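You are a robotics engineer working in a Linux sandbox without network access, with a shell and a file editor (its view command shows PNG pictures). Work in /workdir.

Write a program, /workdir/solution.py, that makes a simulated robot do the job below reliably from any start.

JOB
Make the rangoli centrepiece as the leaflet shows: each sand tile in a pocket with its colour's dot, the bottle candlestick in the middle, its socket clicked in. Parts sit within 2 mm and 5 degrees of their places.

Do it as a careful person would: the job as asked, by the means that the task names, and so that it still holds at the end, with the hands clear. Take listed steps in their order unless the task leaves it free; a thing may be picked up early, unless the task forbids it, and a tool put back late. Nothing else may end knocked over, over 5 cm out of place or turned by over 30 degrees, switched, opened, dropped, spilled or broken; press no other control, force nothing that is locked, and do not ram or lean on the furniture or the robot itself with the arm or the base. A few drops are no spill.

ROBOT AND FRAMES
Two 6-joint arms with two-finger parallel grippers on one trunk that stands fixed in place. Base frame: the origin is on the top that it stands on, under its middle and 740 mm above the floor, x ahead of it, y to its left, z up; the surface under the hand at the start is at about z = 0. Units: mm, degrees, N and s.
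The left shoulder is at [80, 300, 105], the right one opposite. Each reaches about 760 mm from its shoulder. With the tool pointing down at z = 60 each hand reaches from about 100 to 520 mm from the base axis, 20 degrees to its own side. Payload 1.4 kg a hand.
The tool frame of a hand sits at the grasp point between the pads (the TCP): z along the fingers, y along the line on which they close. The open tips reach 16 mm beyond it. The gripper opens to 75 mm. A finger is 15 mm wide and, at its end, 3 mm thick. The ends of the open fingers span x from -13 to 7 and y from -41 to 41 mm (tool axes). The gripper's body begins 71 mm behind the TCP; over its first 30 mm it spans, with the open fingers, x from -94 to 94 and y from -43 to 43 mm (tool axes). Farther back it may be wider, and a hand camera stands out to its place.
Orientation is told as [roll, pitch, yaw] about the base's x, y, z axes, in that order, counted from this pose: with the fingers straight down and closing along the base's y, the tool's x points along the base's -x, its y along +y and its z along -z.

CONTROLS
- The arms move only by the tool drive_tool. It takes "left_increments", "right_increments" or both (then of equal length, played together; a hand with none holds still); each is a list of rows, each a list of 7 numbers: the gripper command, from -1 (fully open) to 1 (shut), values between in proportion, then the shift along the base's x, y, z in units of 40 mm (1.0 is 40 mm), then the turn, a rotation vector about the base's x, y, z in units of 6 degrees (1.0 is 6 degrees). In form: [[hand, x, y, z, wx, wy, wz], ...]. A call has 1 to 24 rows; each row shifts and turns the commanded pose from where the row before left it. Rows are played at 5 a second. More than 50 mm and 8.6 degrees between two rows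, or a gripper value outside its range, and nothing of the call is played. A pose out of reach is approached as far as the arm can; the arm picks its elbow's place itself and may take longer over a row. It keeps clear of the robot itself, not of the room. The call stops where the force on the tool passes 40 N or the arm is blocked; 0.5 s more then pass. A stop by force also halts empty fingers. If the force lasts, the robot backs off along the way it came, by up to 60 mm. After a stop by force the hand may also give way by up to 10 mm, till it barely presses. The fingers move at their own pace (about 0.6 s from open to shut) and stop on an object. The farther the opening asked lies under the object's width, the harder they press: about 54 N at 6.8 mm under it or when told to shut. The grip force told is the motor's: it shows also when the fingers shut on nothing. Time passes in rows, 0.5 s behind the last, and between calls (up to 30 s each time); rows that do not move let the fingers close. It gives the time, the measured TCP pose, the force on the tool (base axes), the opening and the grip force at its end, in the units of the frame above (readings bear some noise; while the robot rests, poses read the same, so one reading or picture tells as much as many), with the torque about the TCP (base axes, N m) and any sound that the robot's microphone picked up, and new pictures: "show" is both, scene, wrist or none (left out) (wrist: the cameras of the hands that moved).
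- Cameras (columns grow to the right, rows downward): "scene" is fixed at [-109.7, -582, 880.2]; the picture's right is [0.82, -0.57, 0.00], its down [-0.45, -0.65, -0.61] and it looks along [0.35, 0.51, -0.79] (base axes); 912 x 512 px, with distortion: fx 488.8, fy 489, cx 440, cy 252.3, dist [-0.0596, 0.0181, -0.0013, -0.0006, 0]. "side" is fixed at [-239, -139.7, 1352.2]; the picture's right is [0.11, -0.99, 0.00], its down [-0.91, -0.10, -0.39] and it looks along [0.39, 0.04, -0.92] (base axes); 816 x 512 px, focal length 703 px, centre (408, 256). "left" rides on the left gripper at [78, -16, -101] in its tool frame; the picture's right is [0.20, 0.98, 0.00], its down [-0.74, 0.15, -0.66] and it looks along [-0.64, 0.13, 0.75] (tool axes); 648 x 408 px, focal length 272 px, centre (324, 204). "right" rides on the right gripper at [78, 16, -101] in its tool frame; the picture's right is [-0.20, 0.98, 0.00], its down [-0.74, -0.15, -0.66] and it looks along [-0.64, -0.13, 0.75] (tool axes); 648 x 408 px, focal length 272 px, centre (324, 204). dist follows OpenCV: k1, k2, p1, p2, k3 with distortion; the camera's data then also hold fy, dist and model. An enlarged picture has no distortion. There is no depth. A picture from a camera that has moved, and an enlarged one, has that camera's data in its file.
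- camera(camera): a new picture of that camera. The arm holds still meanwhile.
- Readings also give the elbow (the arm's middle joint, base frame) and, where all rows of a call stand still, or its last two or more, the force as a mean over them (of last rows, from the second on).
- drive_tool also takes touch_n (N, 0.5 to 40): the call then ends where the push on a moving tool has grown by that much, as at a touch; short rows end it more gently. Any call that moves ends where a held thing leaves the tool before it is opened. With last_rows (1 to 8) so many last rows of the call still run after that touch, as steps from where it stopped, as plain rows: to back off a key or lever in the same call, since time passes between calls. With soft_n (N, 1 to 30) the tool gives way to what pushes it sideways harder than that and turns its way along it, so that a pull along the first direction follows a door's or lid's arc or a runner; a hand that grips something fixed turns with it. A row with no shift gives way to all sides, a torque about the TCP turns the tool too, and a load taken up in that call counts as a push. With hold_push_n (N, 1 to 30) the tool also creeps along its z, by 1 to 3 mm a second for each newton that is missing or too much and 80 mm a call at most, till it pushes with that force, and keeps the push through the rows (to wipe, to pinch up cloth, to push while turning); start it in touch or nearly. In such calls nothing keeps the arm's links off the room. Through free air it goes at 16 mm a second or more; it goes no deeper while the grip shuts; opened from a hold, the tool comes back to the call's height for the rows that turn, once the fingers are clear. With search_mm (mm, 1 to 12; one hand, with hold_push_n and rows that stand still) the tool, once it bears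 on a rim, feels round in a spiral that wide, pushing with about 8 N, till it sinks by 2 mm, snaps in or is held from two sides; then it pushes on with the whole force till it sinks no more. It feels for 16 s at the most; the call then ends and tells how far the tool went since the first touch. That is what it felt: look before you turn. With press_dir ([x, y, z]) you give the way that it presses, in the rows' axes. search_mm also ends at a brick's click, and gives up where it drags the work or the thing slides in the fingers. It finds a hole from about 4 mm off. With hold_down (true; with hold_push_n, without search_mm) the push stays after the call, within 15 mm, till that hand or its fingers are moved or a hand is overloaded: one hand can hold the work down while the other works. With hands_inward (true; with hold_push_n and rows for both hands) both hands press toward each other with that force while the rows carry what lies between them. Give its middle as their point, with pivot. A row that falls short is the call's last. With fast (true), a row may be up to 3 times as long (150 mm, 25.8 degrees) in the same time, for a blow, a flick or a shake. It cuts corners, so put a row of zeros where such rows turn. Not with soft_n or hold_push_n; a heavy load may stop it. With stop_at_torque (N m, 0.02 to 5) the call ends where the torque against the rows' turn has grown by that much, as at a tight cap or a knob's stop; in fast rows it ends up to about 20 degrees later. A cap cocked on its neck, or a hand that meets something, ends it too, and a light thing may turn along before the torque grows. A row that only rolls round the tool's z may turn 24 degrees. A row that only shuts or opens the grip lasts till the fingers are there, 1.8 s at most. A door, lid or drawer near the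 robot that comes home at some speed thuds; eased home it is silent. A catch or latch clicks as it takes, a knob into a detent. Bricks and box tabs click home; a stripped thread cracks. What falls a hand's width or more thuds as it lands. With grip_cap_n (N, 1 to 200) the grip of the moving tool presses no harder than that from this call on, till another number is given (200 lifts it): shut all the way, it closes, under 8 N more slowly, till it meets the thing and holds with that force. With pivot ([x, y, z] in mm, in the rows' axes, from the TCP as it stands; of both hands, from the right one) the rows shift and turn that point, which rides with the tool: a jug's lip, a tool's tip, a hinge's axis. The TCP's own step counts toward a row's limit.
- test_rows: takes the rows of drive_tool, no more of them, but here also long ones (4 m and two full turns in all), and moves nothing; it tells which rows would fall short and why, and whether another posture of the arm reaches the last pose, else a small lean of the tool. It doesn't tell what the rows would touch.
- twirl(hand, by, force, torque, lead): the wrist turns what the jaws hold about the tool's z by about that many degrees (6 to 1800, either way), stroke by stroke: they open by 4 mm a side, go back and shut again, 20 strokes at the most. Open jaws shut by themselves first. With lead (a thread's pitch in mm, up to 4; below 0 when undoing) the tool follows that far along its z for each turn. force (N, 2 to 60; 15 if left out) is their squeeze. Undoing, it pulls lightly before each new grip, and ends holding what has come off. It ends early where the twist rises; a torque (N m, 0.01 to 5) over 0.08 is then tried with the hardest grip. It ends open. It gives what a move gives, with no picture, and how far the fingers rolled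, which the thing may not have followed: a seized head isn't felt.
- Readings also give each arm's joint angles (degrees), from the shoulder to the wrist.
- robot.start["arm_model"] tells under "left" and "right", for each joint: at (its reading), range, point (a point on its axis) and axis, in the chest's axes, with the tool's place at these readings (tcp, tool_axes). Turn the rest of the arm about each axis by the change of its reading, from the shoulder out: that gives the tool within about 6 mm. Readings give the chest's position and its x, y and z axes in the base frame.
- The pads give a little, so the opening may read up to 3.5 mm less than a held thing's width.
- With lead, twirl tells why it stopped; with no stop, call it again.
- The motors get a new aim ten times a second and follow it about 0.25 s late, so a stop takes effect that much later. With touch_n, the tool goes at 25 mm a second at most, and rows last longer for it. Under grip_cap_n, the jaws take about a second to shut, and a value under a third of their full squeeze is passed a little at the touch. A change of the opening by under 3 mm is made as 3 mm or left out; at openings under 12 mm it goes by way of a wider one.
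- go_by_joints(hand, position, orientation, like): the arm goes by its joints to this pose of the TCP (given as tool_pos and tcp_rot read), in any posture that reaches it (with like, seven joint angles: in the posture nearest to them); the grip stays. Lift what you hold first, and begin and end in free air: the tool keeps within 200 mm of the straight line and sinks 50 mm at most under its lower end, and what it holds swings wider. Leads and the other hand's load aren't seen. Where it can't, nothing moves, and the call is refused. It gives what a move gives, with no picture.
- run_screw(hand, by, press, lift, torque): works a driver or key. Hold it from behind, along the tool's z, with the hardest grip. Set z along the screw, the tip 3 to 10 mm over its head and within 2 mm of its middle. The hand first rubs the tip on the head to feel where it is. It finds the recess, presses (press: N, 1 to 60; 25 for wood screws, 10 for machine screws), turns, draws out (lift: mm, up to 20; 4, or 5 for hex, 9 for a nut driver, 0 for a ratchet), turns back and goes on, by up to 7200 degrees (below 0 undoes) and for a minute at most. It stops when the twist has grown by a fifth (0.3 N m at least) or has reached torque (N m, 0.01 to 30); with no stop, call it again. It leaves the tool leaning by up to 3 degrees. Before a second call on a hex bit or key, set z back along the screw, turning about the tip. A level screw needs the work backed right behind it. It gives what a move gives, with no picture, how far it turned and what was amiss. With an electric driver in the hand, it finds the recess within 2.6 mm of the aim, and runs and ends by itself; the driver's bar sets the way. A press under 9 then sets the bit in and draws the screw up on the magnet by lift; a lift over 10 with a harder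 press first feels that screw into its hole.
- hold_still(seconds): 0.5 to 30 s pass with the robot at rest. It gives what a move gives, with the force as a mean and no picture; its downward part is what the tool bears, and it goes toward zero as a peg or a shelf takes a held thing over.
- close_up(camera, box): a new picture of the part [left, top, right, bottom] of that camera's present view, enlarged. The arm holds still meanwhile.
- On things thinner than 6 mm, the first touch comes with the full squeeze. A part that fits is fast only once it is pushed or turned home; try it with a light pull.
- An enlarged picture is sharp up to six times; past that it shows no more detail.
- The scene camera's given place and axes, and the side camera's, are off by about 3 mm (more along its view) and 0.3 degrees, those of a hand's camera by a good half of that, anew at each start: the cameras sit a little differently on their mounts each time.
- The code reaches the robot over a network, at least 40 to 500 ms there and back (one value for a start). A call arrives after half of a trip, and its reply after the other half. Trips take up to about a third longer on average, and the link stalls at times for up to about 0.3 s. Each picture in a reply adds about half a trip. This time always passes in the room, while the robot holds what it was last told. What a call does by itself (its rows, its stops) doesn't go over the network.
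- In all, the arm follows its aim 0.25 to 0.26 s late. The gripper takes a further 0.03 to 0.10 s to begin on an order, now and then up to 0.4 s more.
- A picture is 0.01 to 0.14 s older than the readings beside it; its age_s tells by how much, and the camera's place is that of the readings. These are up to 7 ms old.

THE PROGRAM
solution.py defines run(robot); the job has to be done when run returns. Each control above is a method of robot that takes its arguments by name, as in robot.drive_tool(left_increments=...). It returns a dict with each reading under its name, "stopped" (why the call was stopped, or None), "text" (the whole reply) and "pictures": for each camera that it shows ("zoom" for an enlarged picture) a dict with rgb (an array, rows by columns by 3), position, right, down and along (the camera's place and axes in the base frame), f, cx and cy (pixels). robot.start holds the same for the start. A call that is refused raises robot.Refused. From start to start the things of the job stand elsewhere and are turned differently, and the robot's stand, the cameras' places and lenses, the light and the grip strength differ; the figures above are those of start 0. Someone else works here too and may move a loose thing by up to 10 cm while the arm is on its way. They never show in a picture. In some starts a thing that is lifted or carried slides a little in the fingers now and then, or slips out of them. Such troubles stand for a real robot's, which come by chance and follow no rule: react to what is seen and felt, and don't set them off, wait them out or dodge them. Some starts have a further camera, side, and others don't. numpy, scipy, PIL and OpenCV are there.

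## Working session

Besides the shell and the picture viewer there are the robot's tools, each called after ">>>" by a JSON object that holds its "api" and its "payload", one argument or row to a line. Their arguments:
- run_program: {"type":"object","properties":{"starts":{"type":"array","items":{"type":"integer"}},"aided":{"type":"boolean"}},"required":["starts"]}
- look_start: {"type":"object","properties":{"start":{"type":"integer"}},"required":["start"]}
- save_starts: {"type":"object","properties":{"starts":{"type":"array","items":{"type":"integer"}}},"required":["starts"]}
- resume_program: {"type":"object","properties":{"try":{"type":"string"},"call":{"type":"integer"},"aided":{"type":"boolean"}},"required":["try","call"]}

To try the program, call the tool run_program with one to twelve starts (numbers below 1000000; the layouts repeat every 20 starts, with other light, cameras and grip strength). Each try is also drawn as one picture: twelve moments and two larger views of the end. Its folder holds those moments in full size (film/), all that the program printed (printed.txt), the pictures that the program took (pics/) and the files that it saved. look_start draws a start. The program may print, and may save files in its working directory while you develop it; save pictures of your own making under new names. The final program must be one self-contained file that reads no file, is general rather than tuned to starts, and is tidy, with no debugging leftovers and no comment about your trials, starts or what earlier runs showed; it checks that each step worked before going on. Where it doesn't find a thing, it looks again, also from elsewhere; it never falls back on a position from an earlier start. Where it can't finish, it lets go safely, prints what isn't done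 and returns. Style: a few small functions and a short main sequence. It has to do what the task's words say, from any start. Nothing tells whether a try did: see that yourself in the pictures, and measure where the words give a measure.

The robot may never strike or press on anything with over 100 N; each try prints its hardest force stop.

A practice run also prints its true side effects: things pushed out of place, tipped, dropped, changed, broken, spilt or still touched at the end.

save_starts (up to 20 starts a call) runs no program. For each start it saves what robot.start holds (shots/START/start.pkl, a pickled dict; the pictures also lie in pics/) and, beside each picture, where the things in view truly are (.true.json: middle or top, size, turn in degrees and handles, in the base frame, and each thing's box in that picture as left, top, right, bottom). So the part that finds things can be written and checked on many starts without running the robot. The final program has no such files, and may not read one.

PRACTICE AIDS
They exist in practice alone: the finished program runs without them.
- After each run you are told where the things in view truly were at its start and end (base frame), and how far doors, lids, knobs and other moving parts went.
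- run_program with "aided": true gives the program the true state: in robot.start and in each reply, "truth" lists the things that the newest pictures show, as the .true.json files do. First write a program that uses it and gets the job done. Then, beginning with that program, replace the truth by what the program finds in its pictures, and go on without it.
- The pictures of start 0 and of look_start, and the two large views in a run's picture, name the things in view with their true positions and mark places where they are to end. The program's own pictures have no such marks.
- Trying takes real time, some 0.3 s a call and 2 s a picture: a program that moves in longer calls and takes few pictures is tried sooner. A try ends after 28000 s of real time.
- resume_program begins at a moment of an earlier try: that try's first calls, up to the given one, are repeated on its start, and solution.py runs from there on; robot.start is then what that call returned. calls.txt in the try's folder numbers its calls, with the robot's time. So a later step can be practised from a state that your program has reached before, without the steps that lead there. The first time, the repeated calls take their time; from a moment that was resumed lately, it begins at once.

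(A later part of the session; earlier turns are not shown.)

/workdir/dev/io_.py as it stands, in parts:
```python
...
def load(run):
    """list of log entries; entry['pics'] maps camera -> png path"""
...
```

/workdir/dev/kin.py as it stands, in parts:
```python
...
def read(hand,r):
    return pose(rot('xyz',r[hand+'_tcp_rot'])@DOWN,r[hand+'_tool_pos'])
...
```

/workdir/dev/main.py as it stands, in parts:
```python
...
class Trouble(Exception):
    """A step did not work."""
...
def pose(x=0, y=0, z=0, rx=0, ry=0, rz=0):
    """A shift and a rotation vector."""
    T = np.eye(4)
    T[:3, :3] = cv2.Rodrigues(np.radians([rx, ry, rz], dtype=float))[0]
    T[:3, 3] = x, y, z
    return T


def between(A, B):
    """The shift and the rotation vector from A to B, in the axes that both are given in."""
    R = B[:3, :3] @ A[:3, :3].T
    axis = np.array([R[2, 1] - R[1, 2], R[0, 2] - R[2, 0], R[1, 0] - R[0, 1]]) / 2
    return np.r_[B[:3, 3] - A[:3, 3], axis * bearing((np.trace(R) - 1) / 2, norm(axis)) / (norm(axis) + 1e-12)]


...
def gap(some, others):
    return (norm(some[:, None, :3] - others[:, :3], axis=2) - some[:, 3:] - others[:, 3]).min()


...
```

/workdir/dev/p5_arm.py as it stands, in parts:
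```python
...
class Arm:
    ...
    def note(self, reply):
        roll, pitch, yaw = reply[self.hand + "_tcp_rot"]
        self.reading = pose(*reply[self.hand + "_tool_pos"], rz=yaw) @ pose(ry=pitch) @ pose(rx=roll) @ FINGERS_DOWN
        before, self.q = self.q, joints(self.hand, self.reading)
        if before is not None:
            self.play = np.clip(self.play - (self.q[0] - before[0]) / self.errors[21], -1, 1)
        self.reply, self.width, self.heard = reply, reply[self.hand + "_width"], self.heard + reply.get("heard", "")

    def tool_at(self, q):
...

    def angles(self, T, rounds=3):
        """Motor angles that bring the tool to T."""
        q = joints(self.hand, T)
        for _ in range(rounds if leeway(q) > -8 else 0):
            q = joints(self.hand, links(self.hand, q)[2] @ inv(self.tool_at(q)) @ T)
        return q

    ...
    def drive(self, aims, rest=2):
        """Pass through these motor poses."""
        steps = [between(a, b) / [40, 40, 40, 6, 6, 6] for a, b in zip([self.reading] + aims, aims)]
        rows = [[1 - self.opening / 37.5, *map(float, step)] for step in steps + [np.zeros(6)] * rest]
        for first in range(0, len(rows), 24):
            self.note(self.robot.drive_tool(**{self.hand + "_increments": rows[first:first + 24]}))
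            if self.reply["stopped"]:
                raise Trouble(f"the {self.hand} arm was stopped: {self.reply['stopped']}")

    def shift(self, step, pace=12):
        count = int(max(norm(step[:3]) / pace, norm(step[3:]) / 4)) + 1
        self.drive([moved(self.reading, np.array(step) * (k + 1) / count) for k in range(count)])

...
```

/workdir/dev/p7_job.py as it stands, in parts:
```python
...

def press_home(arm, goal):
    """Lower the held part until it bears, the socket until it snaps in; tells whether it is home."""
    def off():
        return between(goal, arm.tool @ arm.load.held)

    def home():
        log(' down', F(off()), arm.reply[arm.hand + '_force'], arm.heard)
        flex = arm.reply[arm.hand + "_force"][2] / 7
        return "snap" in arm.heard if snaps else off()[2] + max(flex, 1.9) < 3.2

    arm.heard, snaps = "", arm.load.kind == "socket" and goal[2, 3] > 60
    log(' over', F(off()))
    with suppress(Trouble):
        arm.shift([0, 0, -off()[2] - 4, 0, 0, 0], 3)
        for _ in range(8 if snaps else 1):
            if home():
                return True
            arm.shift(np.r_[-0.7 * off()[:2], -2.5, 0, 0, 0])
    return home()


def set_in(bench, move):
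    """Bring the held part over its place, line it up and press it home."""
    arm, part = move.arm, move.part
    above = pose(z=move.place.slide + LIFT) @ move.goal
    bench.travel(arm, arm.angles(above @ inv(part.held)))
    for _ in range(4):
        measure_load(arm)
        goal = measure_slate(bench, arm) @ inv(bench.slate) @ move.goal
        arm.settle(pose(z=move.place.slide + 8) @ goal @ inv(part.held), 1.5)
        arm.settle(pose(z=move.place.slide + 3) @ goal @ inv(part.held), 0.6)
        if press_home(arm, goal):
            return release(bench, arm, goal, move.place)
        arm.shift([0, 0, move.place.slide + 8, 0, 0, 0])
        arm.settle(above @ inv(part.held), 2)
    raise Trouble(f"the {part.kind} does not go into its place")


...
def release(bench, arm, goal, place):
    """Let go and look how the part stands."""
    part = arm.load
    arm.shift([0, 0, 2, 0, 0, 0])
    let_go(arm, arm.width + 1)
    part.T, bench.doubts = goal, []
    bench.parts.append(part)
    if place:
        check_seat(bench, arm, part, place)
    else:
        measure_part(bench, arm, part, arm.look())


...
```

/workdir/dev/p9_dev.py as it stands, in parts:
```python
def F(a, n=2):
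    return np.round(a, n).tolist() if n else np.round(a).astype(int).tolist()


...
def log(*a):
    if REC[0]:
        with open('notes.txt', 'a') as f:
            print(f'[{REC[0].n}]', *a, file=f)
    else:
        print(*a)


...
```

```bash
cd /workdir/dev; cat ed.py; mkdir -p old026; cp p[0-9]_*.py old026/; python - <<'E'
import re
s=open('p7_job.py').read()
a=s.index('def press_home');b=s.index('def set_in')
new='''def press_home(arm, goal):
    """Lower the held part until it bears; tells whether it is home. The arm's flex hides part of a gap."""
    def home():
        log(' down', F(arm.off(goal)), arm.force)
        return arm.off(goal)[2] + max(arm.force[2] / 7, 1.9) < 3.2

    log(' over', F(arm.off(goal)))
    with suppress(Trouble):
        arm.shift([0, 0, -arm.off(goal)[2] - 4, 0, 0, 0], 3)
        if not home():
            arm.shift(np.r_[-0.7 * arm.off(goal)[:2], -2.5, 0, 0, 0])
    return home()


def slide_home(arm, goal):
    """Lower the held part along the candlestick, in short steps that keep it on the axis; tells whether it is home.

    The bottle tips easily, so only the socket is pressed, till it snaps in.
    """
    off, lag, snaps, arm.heard = arm.off(goal), 0, arm.load.kind == "socket", ""
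    log(' over', F(off))
    with suppress(Trouble):
        while not ("snap" in arm.heard if snaps else off[2] < 2):
            if norm(off[:2]) > 5 or lag > (20 if snaps and off[2] < 7 else 5):
                break
            step = np.clip(off[2] - 1, 2, 5)
            arm.shift(np.r_[-0.6 * off[:2], -step, 0, 0, 0], 3)
            lag, off = lag + step + arm.off(goal)[2] - off[2], arm.off(goal)
            log(' step', F(off), arm.force, round(lag, 1), arm.heard)
    return "snap" in arm.heard if snaps else off[2] < 5


'''
s=s[:a]+new+s[b:]
s=s.replace('''        if press_home(arm, goal):
            return release(bench, arm, goal, move.place)''','''        if slide_home(arm, goal) if goal[2, 3] > 60 else press_home(arm, goal):
            return release(bench, arm, goal, move.place)''')
s=s.replace('''    """Let go and look how the part stands."""
    part = arm.load
    arm.shift([0, 0, 2, 0, 0, 0])
''','''    """Ease any push, let go and look how the part stands."""
    part = arm.load
    if arm.force[2] > 4:
        arm.shift([0, 0, 2, 0, 0, 0])
''')
open('p7_job.py','w').write(s)
s=open('p5_arm.py').read()
s=s.replace('''        self.reply, self.width, self.heard = reply, reply[self.hand + "_width"], self.heard + reply.get("heard", "")
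''','''        self.force, self.width = reply[self.hand + "_force"], reply[self.hand + "_width"]
        self.heard += reply.get("heard", "")
''')
s=s.replace('''            self.note(self.robot.drive_tool(**{self.hand + "_increments": rows[first:first + 24]}))
            if self.reply["stopped"]:
                raise Trouble(f"the {self.hand} arm was stopped: {self.reply['stopped']}")
''','''            reply = self.robot.drive_tool(**{self.hand + "_increments": rows[first:first + 24]})
            self.note(reply)
            if reply["stopped"]:
                raise Trouble(f"the {self.hand} arm was stopped: {reply['stopped']}")
''')
s=s.replace('''    def angles(self, T, rounds=3):''','''    def off(self, goal):
        """How far the held part is from a pose."""
        return between(goal, self.tool @ self.load.held)

    def angles(self, T, rounds=3):''')
open('p5_arm.py','w').write(s)
E
grep -n "\.reply" p[0-9]_*.py wrapper.py resume.py; cat p9_dev.py wrapper.py resume.py; python -c "import off"; cmp wrapper.py ../solution.py
```

```text
def sub(f,a,b):
    s=open(f).read();assert s.count(a)==1,(f,a,s.count(a));open(f,'w').write(s.replace(a,b))
def cut(f,a,b,new):
    """replace from a up to (not including) b"""
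    s=open(f).read();i=s.index(a);j=s.index(b,i+1) if b else len(s);open(f,'w').write(s[:i]+new+s[j:])
p9_dev.py:24:            a.robot = a.reply = None


def F(a, n=2):
    return np.round(a, n).tolist() if n else np.round(a).astype(int).tolist()


REC = [None]


def log(*a):
    if REC[0]:
        with open('notes.txt', 'a') as f:
            print(f'[{REC[0].n}]', *a, file=f)
    else:
        print(*a)


def dump(bench):
    import copy, pickle
    if REC[0]:
        b = copy.copy(bench)
        b.arms = [copy.copy(a) for a in b.arms]
        for a in b.arms:
            a.robot = a.reply = None
            if a.load:
                a.load = SimpleNamespace(**{**vars(a.load), 'view': None})
        b.parts = [SimpleNamespace(**{**vars(p), 'view': None}) for p in b.parts]
        b.doubts, b.fixed = [], b.fixed.astype(np.float16)
        pickle.dump(b, open(f'bench{REC[0].n}.pkl', 'wb'))
import os,sys,traceback,time,json,pickle
os.environ['OMP_NUM_THREADS']=os.environ['OPENBLAS_NUM_THREADS']='1'
sys.path.insert(0,'/workdir/dev')
import main
from kin import Rec
def run(robot):
    fresh=robot.start['time_s']<.1
    main.REC[0]=robot=Rec(robot)
    try:
        if fresh: main.run(robot)
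        else:
            import resume;resume.go(robot)
    except Exception:
        main.log(traceback.format_exc());print('CRASH',traceback.format_exc()[-200:])
    main.log('cpu',time.process_time())
from res0 import *
def go(robot):
    r=robot.hold_still(seconds=.5);print(r['text'][:700])
    robot.camera(camera='scene')
    with suppress(Exception): robot.camera(camera='side')
```

>>> {"api": "run_program", "payload": {
  "starts": [30,2000,2001,2002,2004,2005,2006,2007,2008,2009,2010,2011]
}}

```text
start 30: the program ran to its end; ended at 1321 s after 756 calls; force stops 0; side effects: none; picture: runs/027_start30/film.png
truly, at the start (base frame, mm): rangoli slate middle [266.0, -120.0, 10.0], turned 4.0 degrees; red petal tile middle [263.0, 264.0, 15.0], turned -45.0 degrees; yellow petal tile middle [321.0, 169.0, 15.0], turned 19.0 degrees; red petal tile middle [454.0, -6.0, 9.0], turned 34.0 degrees; yellow petal tile middle [257.0, 103.0, 15.0], turned 176.0 degrees; red petal tile middle [349.0, 277.0, 15.0], turned 9.0 degrees; yellow petal tile middle [418.0, 97.0, 15.0], turned 135.0 degrees; blue diamond tile middle [317.0, 93.0, 15.0], turned 102.0 degrees; white diamond tile middle [478.0, 212.0, 15.0], turned 132.0 degrees; blue diamond tile middle [441.0, 161.0, 15.0], turned 6.0 degrees; white diamond tile middle [190.0, 248.0, 9.0], turned 93.0 degrees; blue diamond tile middle [349.0, 219.0, 15.0], turned 6.0 degrees; white diamond tile middle [441.0, 277.0, 15.0], turned -4.0 degrees; striped stubby bottle middle [369.0, -364.0, 81.0], turned -99.0 degrees; orange neck ring middle [222.0, -322.0, 12.0], turned -93.0 degrees; drip dish middle [306.0, -472.0, 12.0], turned 90.0 degrees
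truly, at the end (base frame, mm): rangoli slate middle [211.0, -78.0, 10.0], turned 4.0 degrees; red petal tile middle [274.0, -109.0, 23.0], turned -26.0 degrees; yellow petal tile middle [216.0, -148.0, 23.0], turned -86.0 degrees; red petal tile middle [206.0, -8.0, 23.0], turned 94.0 degrees; yellow petal tile middle [269.0, -39.0, 23.0], turned 34.0 degrees; red petal tile middle [153.0, -117.0, 23.0], turned -146.0 degrees; yellow petal tile middle [148.0, -48.0, 23.0], turned 154.0 degrees; blue diamond tile middle [169.0, -164.0, 23.0], turned 64.0 degrees; white diamond tile middle [264.0, -157.0, 23.0], turned 124.0 degrees; blue diamond tile middle [306.0, -72.0, 23.0], turned 4.0 degrees; white diamond tile middle [116.0, -85.0, 23.0], turned -176.0 degrees; blue diamond tile middle [158.0, 0.0, 23.0], turned -55.0 degrees; white diamond tile middle [252.0, 8.0, 23.0], turned -116.0 degrees; striped stubby bottle middle [211.0, -78.0, 89.0], turned -34.0 degrees; orange neck ring middle [212.0, -78.0, 128.0], turned -118.0 degrees; short candle middle [211.0, -78.0, 206.0], turned 87.0 degrees
Trouble: the slate has not stood still
Trouble: the white diamond does not go into its place

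start 2000: the program ran to its end; ended at 1101 s after 585 calls; force stops 0; side effects: none; picture: runs/027_start2000/film.png
truly, at the start (base frame, mm): rangoli slate middle [241.0, -96.0, 10.0], turned 93.0 degrees; red petal tile middle [257.0, 219.0, 15.0], turned -8.0 degrees; yellow petal tile middle [336.0, 154.0, 15.0], turned 28.0 degrees; red petal tile middle [441.0, 219.0, 15.0], turned 9.0 degrees; yellow petal tile middle [288.0, 96.0, 15.0], turned -10.0 degrees; red petal tile middle [320.0, 281.0, 15.0], turned -29.0 degrees; yellow petal tile middle [441.0, 103.0, 15.0], turned -8.0 degrees; blue diamond tile middle [362.0, 92.0, 15.0], turned 179.0 degrees; white diamond tile middle [189.0, 199.0, 9.0], turned 113.0 degrees; blue diamond tile middle [441.0, 161.0, 15.0], turned 6.0 degrees; white diamond tile middle [257.0, 161.0, 15.0], turned 3.0 degrees; blue diamond tile middle [179.0, 269.0, 9.0], turned -105.0 degrees; white diamond tile middle [419.0, 271.0, 15.0], turned -8.0 degrees; striped stubby bottle middle [344.0, -362.0, 81.0], turned -106.0 degrees; orange neck ring middle [471.0, -424.0, 6.0], turned -1.0 degrees; drip dish middle [224.0, -480.0, 12.0], turned 138.0 degrees
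truly, at the end (base frame, mm): rangoli slate middle [241.0, -96.0, 10.0], turned 93.0 degrees; red petal tile middle [172.0, -100.0, 23.0], turned -176.0 degrees; yellow petal tile middle [202.0, -38.0, 23.0], turned 123.0 degrees; red petal tile middle [279.0, -155.0, 23.0], turned -57.0 degrees; yellow petal tile middle [210.0, -159.0, 23.0], turned -117.0 degrees; red petal tile middle [272.0, -34.0, 23.0], turned 63.0 degrees; yellow petal tile middle [311.0, -92.0, 23.0], turned 3.0 degrees; blue diamond tile middle [162.0, -148.0, 23.0], turned -147.0 degrees; white diamond tile middle [246.0, -191.0, 23.0], turned 93.0 degrees; blue diamond tile middle [236.0, -2.0, 23.0], turned -86.0 degrees; white diamond tile middle [156.0, -54.0, 23.0], turned -27.0 degrees; blue diamond tile middle [326.0, -139.0, 23.0], turned 153.0 degrees; white diamond tile middle [321.0, -44.0, 23.0], turned -147.0 degrees; striped stubby bottle middle [241.0, -97.0, 89.0], turned -42.0 degrees; orange neck ring middle [241.0, -98.0, 128.0], turned 64.0 degrees; drip dish middle [242.0, -97.0, 174.0], turned -159.0 degrees
Trouble: something has been moved

start 2001: the program ran to its end; ended at 1011 s after 603 calls; force stops 0; side effects: none; picture: runs/027_start2001/film.png
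truly, at the start (base frame, mm): rangoli slate middle [244.0, -106.0, 10.0], turned 88.0 degrees; red petal tile middle [180.0, 122.0, 9.0], turned -98.0 degrees; yellow petal tile middle [349.0, 161.0, 15.0], turned 172.0 degrees; red petal tile middle [441.0, 219.0, 15.0], turned 9.0 degrees; yellow petal tile middle [266.0, 115.0, 15.0], turned 127.0 degrees; red petal tile middle [349.0, 277.0, 15.0], turned 9.0 degrees; yellow petal tile middle [412.0, 92.0, 15.0], turned -124.0 degrees; blue diamond tile middle [339.0, 78.0, 15.0], turned -173.0 degrees; white diamond tile middle [257.0, 277.0, 15.0], turned 6.0 degrees; blue diamond tile middle [470.0, 7.0, 9.0], turned 100.0 degrees; white diamond tile middle [194.0, 193.0, 9.0], turned 60.0 degrees; blue diamond tile middle [349.0, 219.0, 15.0], turned 6.0 degrees; white diamond tile middle [441.0, 277.0, 15.0], turned -4.0 degrees; striped stubby bottle middle [497.0, -390.0, 75.0], turned -123.0 degrees; orange neck ring middle [266.0, -357.0, 12.0], turned 23.0 degrees; drip dish middle [230.0, -464.0, 12.0], turned -165.0 degrees
truly, at the end (base frame, mm): rangoli slate middle [244.0, -106.0, 10.0], turned 88.0 degrees; red petal tile middle [276.0, -168.0, 23.0], turned -62.0 degrees; yellow petal tile middle [314.0, -109.0, 23.0], turned -2.0 degrees; red petal tile middle [175.0, -103.0, 23.0], turned 178.0 degrees; red petal tile middle [281.0, -47.0, 23.0], turned 58.0 degrees; yellow petal tile middle [207.0, -166.0, 23.0], turned -122.0 degrees; blue diamond tile middle [324.0, -157.0, 23.0], turned 148.0 degrees; white diamond tile middle [164.0, -55.0, 23.0], turned -32.0 degrees; blue diamond tile middle [160.0, -150.0, 23.0], turned 28.0 degrees; white diamond tile middle [240.0, -202.0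, 23.0], turned -92.0 degrees; blue diamond tile middle [247.0, -11.0, 23.0], turned -92.0 degrees; white diamond tile middle [328.0, -61.0, 23.0], turned -152.0 degrees; striped stubby bottle middle [244.0, -106.0, 89.0], turned -66.0 degrees; orange neck ring middle [244.0, -105.0, 128.0], turned 93.0 degrees; drip dish middle [244.0, -106.0, 174.0], turned -123.0 degrees; short candle middle [244.0, -105.0, 206.0], turned -17.0 degrees

start 2002: the program ran to its end; ended at 1019 s after 588 calls; force stops 0; side effects: none; picture: runs/027_start2002/film.png
truly, at the start (base frame, mm): rangoli slate middle [369.0, -57.0, 10.0], turned 85.0 degrees; red petal tile middle [264.0, 263.0, 15.0], turned -8.0 degrees; yellow petal tile middle [356.0, 204.0, 15.0], turned 172.0 degrees; red petal tile middle [448.0, 261.0, 15.0], turned 9.0 degrees; yellow petal tile middle [264.0, 147.0, 15.0], turned 176.0 degrees; red petal tile middle [357.0, 320.0, 15.0], turned 9.0 degrees; yellow petal tile middle [448.0, 145.0, 15.0], turned -8.0 degrees; blue diamond tile middle [194.0, 65.0, 9.0], turned 86.0 degrees; white diamond tile middle [265.0, 321.0, 15.0], turned 6.0 degrees; blue diamond tile middle [448.0, 203.0, 15.0], turned 6.0 degrees; white diamond tile middle [201.0, 177.0, 9.0], turned 119.0 degrees; blue diamond tile middle [356.0, 262.0, 15.0], turned 6.0 degrees; white diamond tile middle [449.0, 319.0, 15.0], turned -4.0 degrees; striped stubby bottle middle [425.0, -288.0, 81.0], turned -90.0 degrees; orange neck ring middle [324.0, -277.0, 12.0], turned -21.0 degrees; drip dish middle [304.0, -401.0, 12.0], turned -90.0 degrees
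truly, at the end (base frame, mm): rangoli slate middle [369.0, -57.0, 10.0], turned 85.0 degrees; red petal tile middle [410.0, 0.0, 23.0], turned 55.0 degrees; yellow petal tile middle [339.0, 7.0, 23.0], turned 115.0 degrees; red petal tile middle [399.0, -121.0, 23.0], turned -65.0 degrees; yellow petal tile middle [329.0, -114.0, 23.0], turned -125.0 degrees; red petal tile middle [299.0, -50.0, 23.0], turned 175.0 degrees; yellow petal tile middle [439.0, -63.0, 23.0], turned -5.0 degrees; blue diamond tile middle [283.0, -97.0, 23.0], turned 25.0 degrees; white diamond tile middle [291.0, -2.0, 23.0], turned -35.0 degrees; blue diamond tile middle [447.0, -111.0, 23.0], turned -34.0 degrees; white diamond tile middle [456.0, -17.0, 23.0], turned 25.0 degrees; blue diamond tile middle [378.0, 38.0, 23.0], turned 85.0 degrees; white diamond tile middle [361.0, -151.0, 23.0], turned -95.0 degrees; striped stubby bottle middle [369.0, -56.0, 89.0], turned -50.0 degrees; orange neck ring middle [370.0, -56.0, 128.0], turned -27.0 degrees; drip dish middle [370.0, -56.0, 174.0], turned 25.0 degrees

start 2004: the program ran to its end; ended at 1036 s after 581 calls; force stops 0; side effects: none; picture: runs/027_start2004/film.png
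truly, at the start (base frame, mm): rangoli slate middle [269.0, -104.0, 10.0], turned -86.0 degrees; red petal tile middle [257.0, 214.0, 15.0], turned -4.0 degrees; yellow petal tile middle [353.0, 162.0, 15.0], turned 176.0 degrees; red petal tile middle [441.0, 226.0, 15.0], turned 13.0 degrees; yellow petal tile middle [265.0, 98.0, 15.0], turned 180.0 degrees; red petal tile middle [345.0, 278.0, 15.0], turned 13.0 degrees; yellow petal tile middle [448.0, 110.0, 15.0], turned -4.0 degrees; blue diamond tile middle [357.0, 104.0, 15.0], turned 7.0 degrees; white diamond tile middle [253.0, 272.0, 15.0], turned 10.0 degrees; blue diamond tile middle [515.0, 279.0, 9.0], turned 58.0 degrees; white diamond tile middle [261.0, 156.0, 15.0], turned 7.0 degrees; blue diamond tile middle [349.0, 220.0, 15.0], turned 10.0 degrees; white diamond tile middle [437.0, 284.0, 15.0], turned 0.0 degrees; striped stubby bottle middle [498.0, -389.0, 75.0], turned 41.0 degrees; orange neck ring middle [371.0, -342.0, 12.0], turned 1.0 degrees; drip dish middle [335.0, -439.0, 12.0], turned 38.0 degrees
truly, at the end (base frame, mm): rangoli slate middle [269.0, -104.0, 10.0], turned -86.0 degrees; red petal tile middle [238.0, -167.0, 23.0], turned -116.0 degrees; yellow petal tile middle [300.0, -41.0, 23.0], turned 64.0 degrees; red petal tile middle [339.0, -99.0, 23.0], turned 4.0 degrees; yellow petal tile middle [200.0, -108.0, 23.0], turned -176.0 degrees; red petal tile middle [230.0, -46.0, 23.0], turned 124.0 degrees; yellow petal tile middle [308.0, -162.0, 23.0], turned -56.0 degrees; blue diamond tile middle [348.0, -51.0, 23.0], turned 34.0 degrees; white diamond tile middle [263.0, -9.0, 23.0], turned -86.0 degrees; blue diamond tile middle [275.0, -199.0, 23.0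], turned 94.0 degrees; white diamond tile middle [355.0, -146.0, 23.0], turned -26.0 degrees; blue diamond tile middle [184.0, -62.0, 23.0], turned -26.0 degrees; white diamond tile middle [190.0, -156.0, 23.0], turned 34.0 degrees; striped stubby bottle middle [269.0, -104.0, 89.0], turned 105.0 degrees; orange neck ring middle [269.0, -105.0, 128.0], turned 51.0 degrees; drip dish middle [269.0, -104.0, 174.0], turned 118.0 degrees
Trouble: something has been moved
Trouble: the blue diamond is not where it was

start 2005: the program ran to its end; ended at 1169 s after 577 calls; force stops 0; side effects: none; picture: runs/027_start2005/film.png
truly, at the start (base frame, mm): rangoli slate middle [342.0, -46.0, 10.0], turned -90.0 degrees; red petal tile middle [257.0, 269.0, 15.0], turned -8.0 degrees; yellow petal tile middle [265.0, 332.0, 15.0], turned 83.0 degrees; red petal tile middle [458.0, 308.0, 15.0], turned -54.0 degrees; yellow petal tile middle [257.0, 153.0, 15.0], turned 176.0 degrees; red petal tile middle [363.0, 325.0, 15.0], turned 99.0 degrees; yellow petal tile middle [441.0, 153.0, 15.0], turned -8.0 degrees; blue diamond tile middle [349.0, 153.0, 15.0], turned 3.0 degrees; white diamond tile middle [191.0, 231.0, 9.0], turned -122.0 degrees; blue diamond tile middle [441.0, 211.0, 15.0], turned 6.0 degrees; white diamond tile middle [175.0, 166.0, 9.0], turned -76.0 degrees; blue diamond tile middle [349.0, 269.0, 15.0], turned 6.0 degrees; white diamond tile middle [519.0, 199.0, 9.0], turned 91.0 degrees; striped stubby bottle middle [345.0, -267.0, 81.0], turned -71.0 degrees; orange neck ring middle [228.0, -316.0, 12.0], turned 61.0 degrees; drip dish middle [277.0, -422.0, 12.0], turned 138.0 degrees
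truly, at the end (base frame, mm): rangoli slate middle [342.0, -46.0, 10.0], turned -90.0 degrees; red petal tile middle [307.0, -106.0, 23.0], turned -120.0 degrees; yellow petal tile middle [377.0, 15.0, 23.0], turned 60.0 degrees; red petal tile middle [412.0, -46.0, 23.0], turned 0.0 degrees; yellow petal tile middle [272.0, -45.0, 23.0], turned -180.0 degrees; red petal tile middle [307.0, 15.0, 23.0], turned 120.0 degrees; yellow petal tile middle [377.0, -106.0, 23.0], turned -60.0 degrees; blue diamond tile middle [260.0, 2.0, 23.0], turned -30.0 degrees; white diamond tile middle [424.0, -93.0, 23.0], turned 150.0 degrees; blue diamond tile middle [424.0, 2.0, 23.0], turned 30.0 degrees; white diamond tile middle [341.0, 49.0, 23.0], turned -90.0 degrees; blue diamond tile middle [341.0, -141.0, 23.0], turned -89.0 degrees; white diamond tile middle [259.0, -93.0, 23.0], turned 30.0 degrees; striped stubby bottle middle [342.0, -46.0, 89.0], turned -25.0 degrees; orange neck ring middle [342.0, -46.0, 128.0], turned 152.0 degrees; drip dish middle [342.0, -45.0, 174.0], turned -59.0 degrees
Trouble: something has been moved
Trouble: the yellow petal is not where it was
Trouble: the white diamond is not where it was

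start 2006: the program ran to its end; ended at 1051 s after 572 calls; force stops 0; side effects: none; picture: runs/027_start2006/film.png
truly, at the start (base frame, mm): rangoli slate middle [288.0, -57.0, 10.0], turned -96.0 degrees; red petal tile middle [259.0, 264.0, 15.0], turned -10.0 degrees; yellow petal tile middle [338.0, 190.0, 15.0], turned 6.0 degrees; red petal tile middle [443.0, 258.0, 15.0], turned 7.0 degrees; yellow petal tile middle [255.0, 148.0, 15.0], turned 174.0 degrees; red petal tile middle [353.0, 319.0, 15.0], turned 7.0 degrees; yellow petal tile middle [457.0, 124.0, 15.0], turned 6.0 degrees; blue diamond tile middle [332.0, 128.0, 15.0], turned 148.0 degrees; white diamond tile middle [261.0, 322.0, 15.0], turned 4.0 degrees; blue diamond tile middle [441.0, 200.0, 15.0], turned 4.0 degrees; white diamond tile middle [257.0, 206.0, 15.0], turned 1.0 degrees; blue diamond tile middle [351.0, 261.0, 15.0], turned 4.0 degrees; white diamond tile middle [445.0, 316.0, 15.0], turned -6.0 degrees; striped stubby bottle middle [341.0, -342.0, 81.0], turned 90.0 degrees; orange neck ring middle [245.0, -301.0, 12.0], turned -33.0 degrees; drip dish middle [473.0, -371.0, 6.0], turned 128.0 degrees
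truly, at the end (base frame, mm): rangoli slate middle [288.0, -57.0, 10.0], turned -96.0 degrees; red petal tile middle [248.0, -114.0, 23.0], turned -125.0 degrees; yellow petal tile middle [329.0, 0.0, 23.0], turned 54.0 degrees; red petal tile middle [259.0, 6.0, 23.0], turned 115.0 degrees; yellow petal tile middle [219.0, -50.0, 23.0], turned 175.0 degrees; red petal tile middle [358.0, -64.0, 23.0], turned -6.0 degrees; yellow petal tile middle [317.0, -121.0, 23.0], turned -66.0 degrees; blue diamond tile middle [279.0, -152.0, 23.0], turned 85.0 degrees; white diamond tile middle [202.0, -96.0, 23.0], turned -155.0 degrees; blue diamond tile middle [375.0, -18.0, 23.0], turned 24.0 degrees; white diamond tile middle [297.0, 37.0, 23.0], turned -96.0 degrees; blue diamond tile middle [211.0, -2.0, 23.0], turned -36.0 degrees; white diamond tile middle [366.0, -113.0, 23.0], turned -36.0 degrees; striped stubby bottle middle [288.0, -57.0, 89.0], turned 159.0 degrees; orange neck ring middle [287.0, -56.0, 128.0], turned 49.0 degrees; drip dish middle [288.0, -57.0, 174.0], turned -164.0 degrees

start 2007: the program ran to its end; ended at 918 s after 523 calls; force stops 0; side effects: none; picture: runs/027_start2007/film.png
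truly, at the start (base frame, mm): rangoli slate middle [322.0, -228.0, 10.0], turned -89.0 degrees; red petal tile middle [257.0, 119.0, 15.0], turned -8.0 degrees; yellow petal tile middle [349.0, 61.0, 15.0], turned 172.0 degrees; red petal tile middle [441.0, 119.0, 15.0], turned 9.0 degrees; yellow petal tile middle [238.0, -19.0, 15.0], turned 174.0 degrees; red petal tile middle [349.0, 177.0, 15.0], turned 9.0 degrees; yellow petal tile middle [441.0, 3.0, 15.0], turned -8.0 degrees; blue diamond tile middle [349.0, 3.0, 15.0], turned 3.0 degrees; white diamond tile middle [257.0, 177.0, 15.0], turned 6.0 degrees; blue diamond tile middle [486.0, -75.0, 9.0], turned 133.0 degrees; white diamond tile middle [264.0, 36.0, 15.0], turned 120.0 degrees; blue diamond tile middle [349.0, 119.0, 15.0], turned 6.0 degrees; white diamond tile middle [441.0, 177.0, 15.0], turned -4.0 degrees; striped stubby bottle middle [516.0, -509.0, 75.0], turned -118.0 degrees; orange neck ring middle [233.0, -486.0, 12.0], turned 133.0 degrees; drip dish middle [250.0, -586.0, 12.0], turned -92.0 degrees
truly, at the end (base frame, mm): rangoli slate middle [322.0, -228.0, 10.0], turned -89.0 degrees; red petal tile middle [288.0, -290.0, 23.0], turned -119.0 degrees; yellow petal tile middle [356.0, -168.0, 23.0], turned 60.0 degrees; red petal tile middle [392.0, -227.0, 23.0], turned 1.0 degrees; yellow petal tile middle [252.0, -229.0, 23.0], turned -179.0 degrees; red petal tile middle [286.0, -168.0, 23.0], turned 121.0 degrees; yellow petal tile middle [358.0, -289.0, 23.0], turned -59.0 degrees; blue diamond tile middle [323.0, -323.0, 23.0], turned -89.0 degrees; white diamond tile middle [405.0, -275.0, 23.0], turned -29.0 degrees; blue diamond tile middle [404.0, -180.0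, 23.0], turned -150.0 degrees; white diamond tile middle [240.0, -277.0, 23.0], turned 31.0 degrees; blue diamond tile middle [238.0, -181.0, 23.0], turned -29.0 degrees; white diamond tile middle [321.0, -133.0, 23.0], turned -90.0 degrees; striped stubby bottle middle [322.0, -228.0, 89.0], turned -68.0 degrees; orange neck ring middle [323.0, -228.0, 128.0], turned 165.0 degrees; drip dish middle [323.0, -228.0, 174.0], turned -61.0 degrees

start 2008: the program ran to its end; ended at 932 s after 533 calls; force stops 0; side effects: none; picture: runs/027_start2008/film.png
truly, at the start (base frame, mm): rangoli slate middle [275.0, -218.0, 10.0], turned 87.0 degrees; red petal tile middle [257.0, 119.0, 15.0], turned -8.0 degrees; yellow petal tile middle [349.0, 61.0, 15.0], turned 172.0 degrees; red petal tile middle [447.0, 140.0, 15.0], turned 89.0 degrees; yellow petal tile middle [265.0, 10.0, 15.0], turned 22.0 degrees; red petal tile middle [337.0, 134.0, 15.0], turned -83.0 degrees; yellow petal tile middle [427.0, -2.0, 15.0], turned 75.0 degrees; blue diamond tile middle [473.0, -100.0, 9.0], turned -174.0 degrees; white diamond tile middle [235.0, 181.0, 15.0], turned 94.0 degrees; blue diamond tile middle [441.0, 61.0, 15.0], turned 6.0 degrees; white diamond tile middle [257.0, 61.0, 15.0], turned 3.0 degrees; blue diamond tile middle [347.0, 9.0, 15.0], turned 29.0 degrees; white diamond tile middle [144.0, 84.0, 9.0], turned -103.0 degrees; striped stubby bottle middle [379.0, -501.0, 81.0], turned -24.0 degrees; orange neck ring middle [262.0, -458.0, 12.0], turned -92.0 degrees; drip dish middle [303.0, -587.0, 12.0], turned -75.0 degrees
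truly, at the end (base frame, mm): rangoli slate middle [275.0, -218.0, 10.0], turned 87.0 degrees; red petal tile middle [314.0, -160.0, 23.0], turned 57.0 degrees; yellow petal tile middle [237.0, -277.0, 23.0], turned -124.0 degrees; red petal tile middle [306.0, -281.0, 23.0], turned -63.0 degrees; yellow petal tile middle [244.0, -155.0, 23.0], turned 117.0 degrees; red petal tile middle [206.0, -214.0, 23.0], turned 177.0 degrees; yellow petal tile middle [345.0, -223.0, 23.0], turned -3.0 degrees; blue diamond tile middle [281.0, -123.0, 23.0], turned -93.0 degrees; white diamond tile middle [196.0, -166.0, 23.0], turned 146.0 degrees; blue diamond tile middle [190.0, -261.0, 23.0], turned -153.0 degrees; white diamond tile middle [269.0, -314.0, 23.0], turned -94.0 degrees; blue diamond tile middle [355.0, -270.0, 23.0], turned -33.0 degrees; white diamond tile middle [361.0, -176.0, 23.0], turned -153.0 degrees; striped stubby bottle middle [276.0, -218.0, 89.0], turned 30.0 degrees; orange neck ring middle [277.0, -218.0, 128.0], turned 10.0 degrees; drip dish middle [277.0, -218.0, 174.0], turned 10.0 degrees
Trouble: something has been moved

start 2009: the program ran to its end; ended at 981 s after 590 calls; force stops 0; side effects: none; picture: runs/027_start2009/film.png
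truly, at the start (base frame, mm): rangoli slate middle [290.0, -115.0, 10.0], turned -87.0 degrees; red petal tile middle [238.0, 224.0, 15.0], turned -22.0 degrees; yellow petal tile middle [349.0, 161.0, 15.0], turned 172.0 degrees; red petal tile middle [467.0, 212.0, 15.0], turned 136.0 degrees; yellow petal tile middle [257.0, 103.0, 15.0], turned 176.0 degrees; red petal tile middle [349.0, 277.0, 15.0], turned 9.0 degrees; yellow petal tile middle [430.0, 96.0, 15.0], turned 35.0 degrees; blue diamond tile middle [349.0, 103.0, 15.0], turned 3.0 degrees; white diamond tile middle [257.0, 277.0, 15.0], turned 6.0 degrees; blue diamond tile middle [471.0, -2.0, 9.0], turned 147.0 degrees; white diamond tile middle [257.0, 161.0, 15.0], turned 3.0 degrees; blue diamond tile middle [321.0, 216.0, 15.0], turned 54.0 degrees; white diamond tile middle [441.0, 277.0, 15.0], turned -4.0 degrees; striped stubby bottle middle [387.0, -409.0, 81.0], turned -28.0 degrees; orange neck ring middle [223.0, -379.0, 12.0], turned -26.0 degrees; drip dish middle [294.0, -480.0, 12.0], turned -179.0 degrees
truly, at the end (base frame, mm): rangoli slate middle [290.0, -115.0, 10.0], turned -87.0 degrees; red petal tile middle [360.0, -111.0, 23.0], turned 2.0 degrees; yellow petal tile middle [221.0, -118.0, 23.0], turned -177.0 degrees; red petal tile middle [252.0, -56.0, 23.0], turned 123.0 degrees; yellow petal tile middle [322.0, -53.0, 23.0], turned 63.0 degrees; red petal tile middle [258.0, -177.0, 23.0], turned -117.0 degrees; yellow petal tile middle [328.0, -174.0, 23.0], turned -57.0 degrees; blue diamond tile middle [370.0, -63.0, 23.0], turned 33.0 degrees; white diamond tile middle [375.0, -158.0, 23.0], turned 153.0 degrees; blue diamond tile middle [295.0, -210.0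, 23.0], turned 93.0 degrees; white diamond tile middle [285.0, -20.0, 23.0], turned -87.0 degrees; blue diamond tile middle [206.0, -71.0, 23.0], turned -27.0 degrees; white diamond tile middle [210.0, -167.0, 23.0], turned -147.0 degrees; striped stubby bottle middle [290.0, -115.0, 89.0], turned 24.0 degrees; orange neck ring middle [290.0, -115.0, 128.0], turned -8.0 degrees; drip dish middle [291.0, -115.0, 174.0], turned -100.0 degrees
Trouble: something has been moved
Trouble: the white diamond does not sit right

start 2010: the program ran to its end; ended at 1263 s after 722 calls; force stops 0; side effects: none; picture: runs/027_start2010/film.png
truly, at the start (base frame, mm): rangoli slate middle [266.0, -120.0, 10.0], turned 4.0 degrees; red petal tile middle [263.0, 264.0, 15.0], turned -45.0 degrees; yellow petal tile middle [321.0, 169.0, 15.0], turned 19.0 degrees; red petal tile middle [454.0, -6.0, 9.0], turned 34.0 degrees; yellow petal tile middle [257.0, 103.0, 15.0], turned 176.0 degrees; red petal tile middle [349.0, 277.0, 15.0], turned 9.0 degrees; yellow petal tile middle [418.0, 97.0, 15.0], turned 135.0 degrees; blue diamond tile middle [317.0, 93.0, 15.0], turned 102.0 degrees; white diamond tile middle [478.0, 212.0, 15.0], turned 132.0 degrees; blue diamond tile middle [441.0, 161.0, 15.0], turned 6.0 degrees; white diamond tile middle [190.0, 248.0, 9.0], turned 93.0 degrees; blue diamond tile middle [349.0, 219.0, 15.0], turned 6.0 degrees; white diamond tile middle [441.0, 277.0, 15.0], turned -4.0 degrees; striped stubby bottle middle [369.0, -364.0, 81.0], turned -99.0 degrees; orange neck ring middle [222.0, -322.0, 12.0], turned -93.0 degrees; drip dish middle [306.0, -472.0, 12.0], turned 90.0 degrees
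truly, at the end (base frame, mm): rangoli slate middle [266.0, -120.0, 10.0], turned 4.0 degrees; red petal tile middle [262.0, -49.0, 23.0], turned 94.0 degrees; yellow petal tile middle [272.0, -190.0, 23.0], turned -86.0 degrees; red petal tile middle [330.0, -151.0, 23.0], turned -26.0 degrees; yellow petal tile middle [204.0, -89.0, 23.0], turned 154.0 degrees; red petal tile middle [209.0, -159.0, 23.0], turned -146.0 degrees; yellow petal tile middle [325.0, -81.0, 23.0], turned 34.0 degrees; blue diamond tile middle [225.0, -205.0, 23.0], turned 64.0 degrees; white diamond tile middle [308.0, -34.0, 23.0], turned 63.0 degrees; blue diamond tile middle [361.0, -113.0, 23.0], turned 4.0 degrees; white diamond tile middle [320.0, -198.0, 23.0], turned -55.0 degrees; blue diamond tile middle [214.0, -41.0, 23.0], turned -56.0 degrees; white diamond tile middle [172.0, -126.0, 23.0], turned 4.0 degrees; striped stubby bottle middle [267.0, -120.0, 89.0], turned -48.0 degrees; orange neck ring middle [268.0, -119.0, 128.0], turned -133.0 degrees; drip dish middle [268.0, -120.0, 174.0], turned 171.0 degrees
Trouble: something has been moved
Trouble: the slate has been moved
Trouble: the white diamond does not go into its place
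Trouble: the white diamond is not where it was

start 2011: the program ran to its end; ended at 1050 s after 540 calls; force stops 0; side effects: none; picture: runs/027_start2011/film.png
truly, at the start (base frame, mm): rangoli slate middle [227.0, -99.0, 10.0], turned -91.0 degrees; red petal tile middle [215.0, 222.0, 15.0], turned -10.0 degrees; yellow petal tile middle [305.0, 161.0, 15.0], turned 170.0 degrees; red petal tile middle [399.0, 215.0, 15.0], turned 7.0 degrees; yellow petal tile middle [217.0, 128.0, 15.0], turned 47.0 degrees; red petal tile middle [309.0, 277.0, 15.0], turned 7.0 degrees; yellow petal tile middle [422.0, 81.0, 15.0], turned 11.0 degrees; blue diamond tile middle [332.0, 108.0, 15.0], turned 33.0 degrees; white diamond tile middle [217.0, 280.0, 15.0], turned 4.0 degrees; blue diamond tile middle [371.0, 167.0, 15.0], turned -163.0 degrees; white diamond tile middle [141.0, 170.0, 9.0], turned -96.0 degrees; blue diamond tile middle [307.0, 219.0, 15.0], turned 4.0 degrees; white diamond tile middle [401.0, 273.0, 15.0], turned -6.0 degrees; striped stubby bottle middle [309.0, -346.0, 81.0], turned -91.0 degrees; orange neck ring middle [157.0, -345.0, 12.0], turned 165.0 degrees; drip dish middle [232.0, -476.0, 12.0], turned 52.0 degrees
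truly, at the end (base frame, mm): rangoli slate middle [227.0, -99.0, 10.0], turned -91.0 degrees; red petal tile middle [297.0, -101.0, 23.0], turned -1.0 degrees; yellow petal tile middle [263.0, -40.0, 23.0], turned 58.0 degrees; red petal tile middle [194.0, -37.0, 23.0], turned 119.0 degrees; yellow petal tile middle [157.0, -98.0, 23.0], turned 179.0 degrees; red petal tile middle [190.0, -159.0, 23.0], turned -122.0 degrees; yellow petal tile middle [261.0, -161.0, 23.0], turned -61.0 degrees; blue diamond tile middle [224.0, -194.0, 23.0], turned -92.0 degrees; white diamond tile middle [229.0, -4.0, 23.0], turned -92.0 degrees; blue diamond tile middle [311.0, -54.0, 23.0], turned -151.0 degrees; white diamond tile middle [308.0, -149.0, 23.0], turned -31.0 degrees; blue diamond tile middle [146.0, -50.0, 23.0], turned -31.0 degrees; white diamond tile middle [144.0, -144.0, 23.0], turned 29.0 degrees; striped stubby bottle middle [228.0, -99.0, 89.0], turned -31.0 degrees; orange neck ring middle [228.0, -100.0, 128.0], turned 119.0 degrees; drip dish middle [228.0, -100.0, 174.0], turned 114.0 degrees
Trouble: the fingers missed the dish
```

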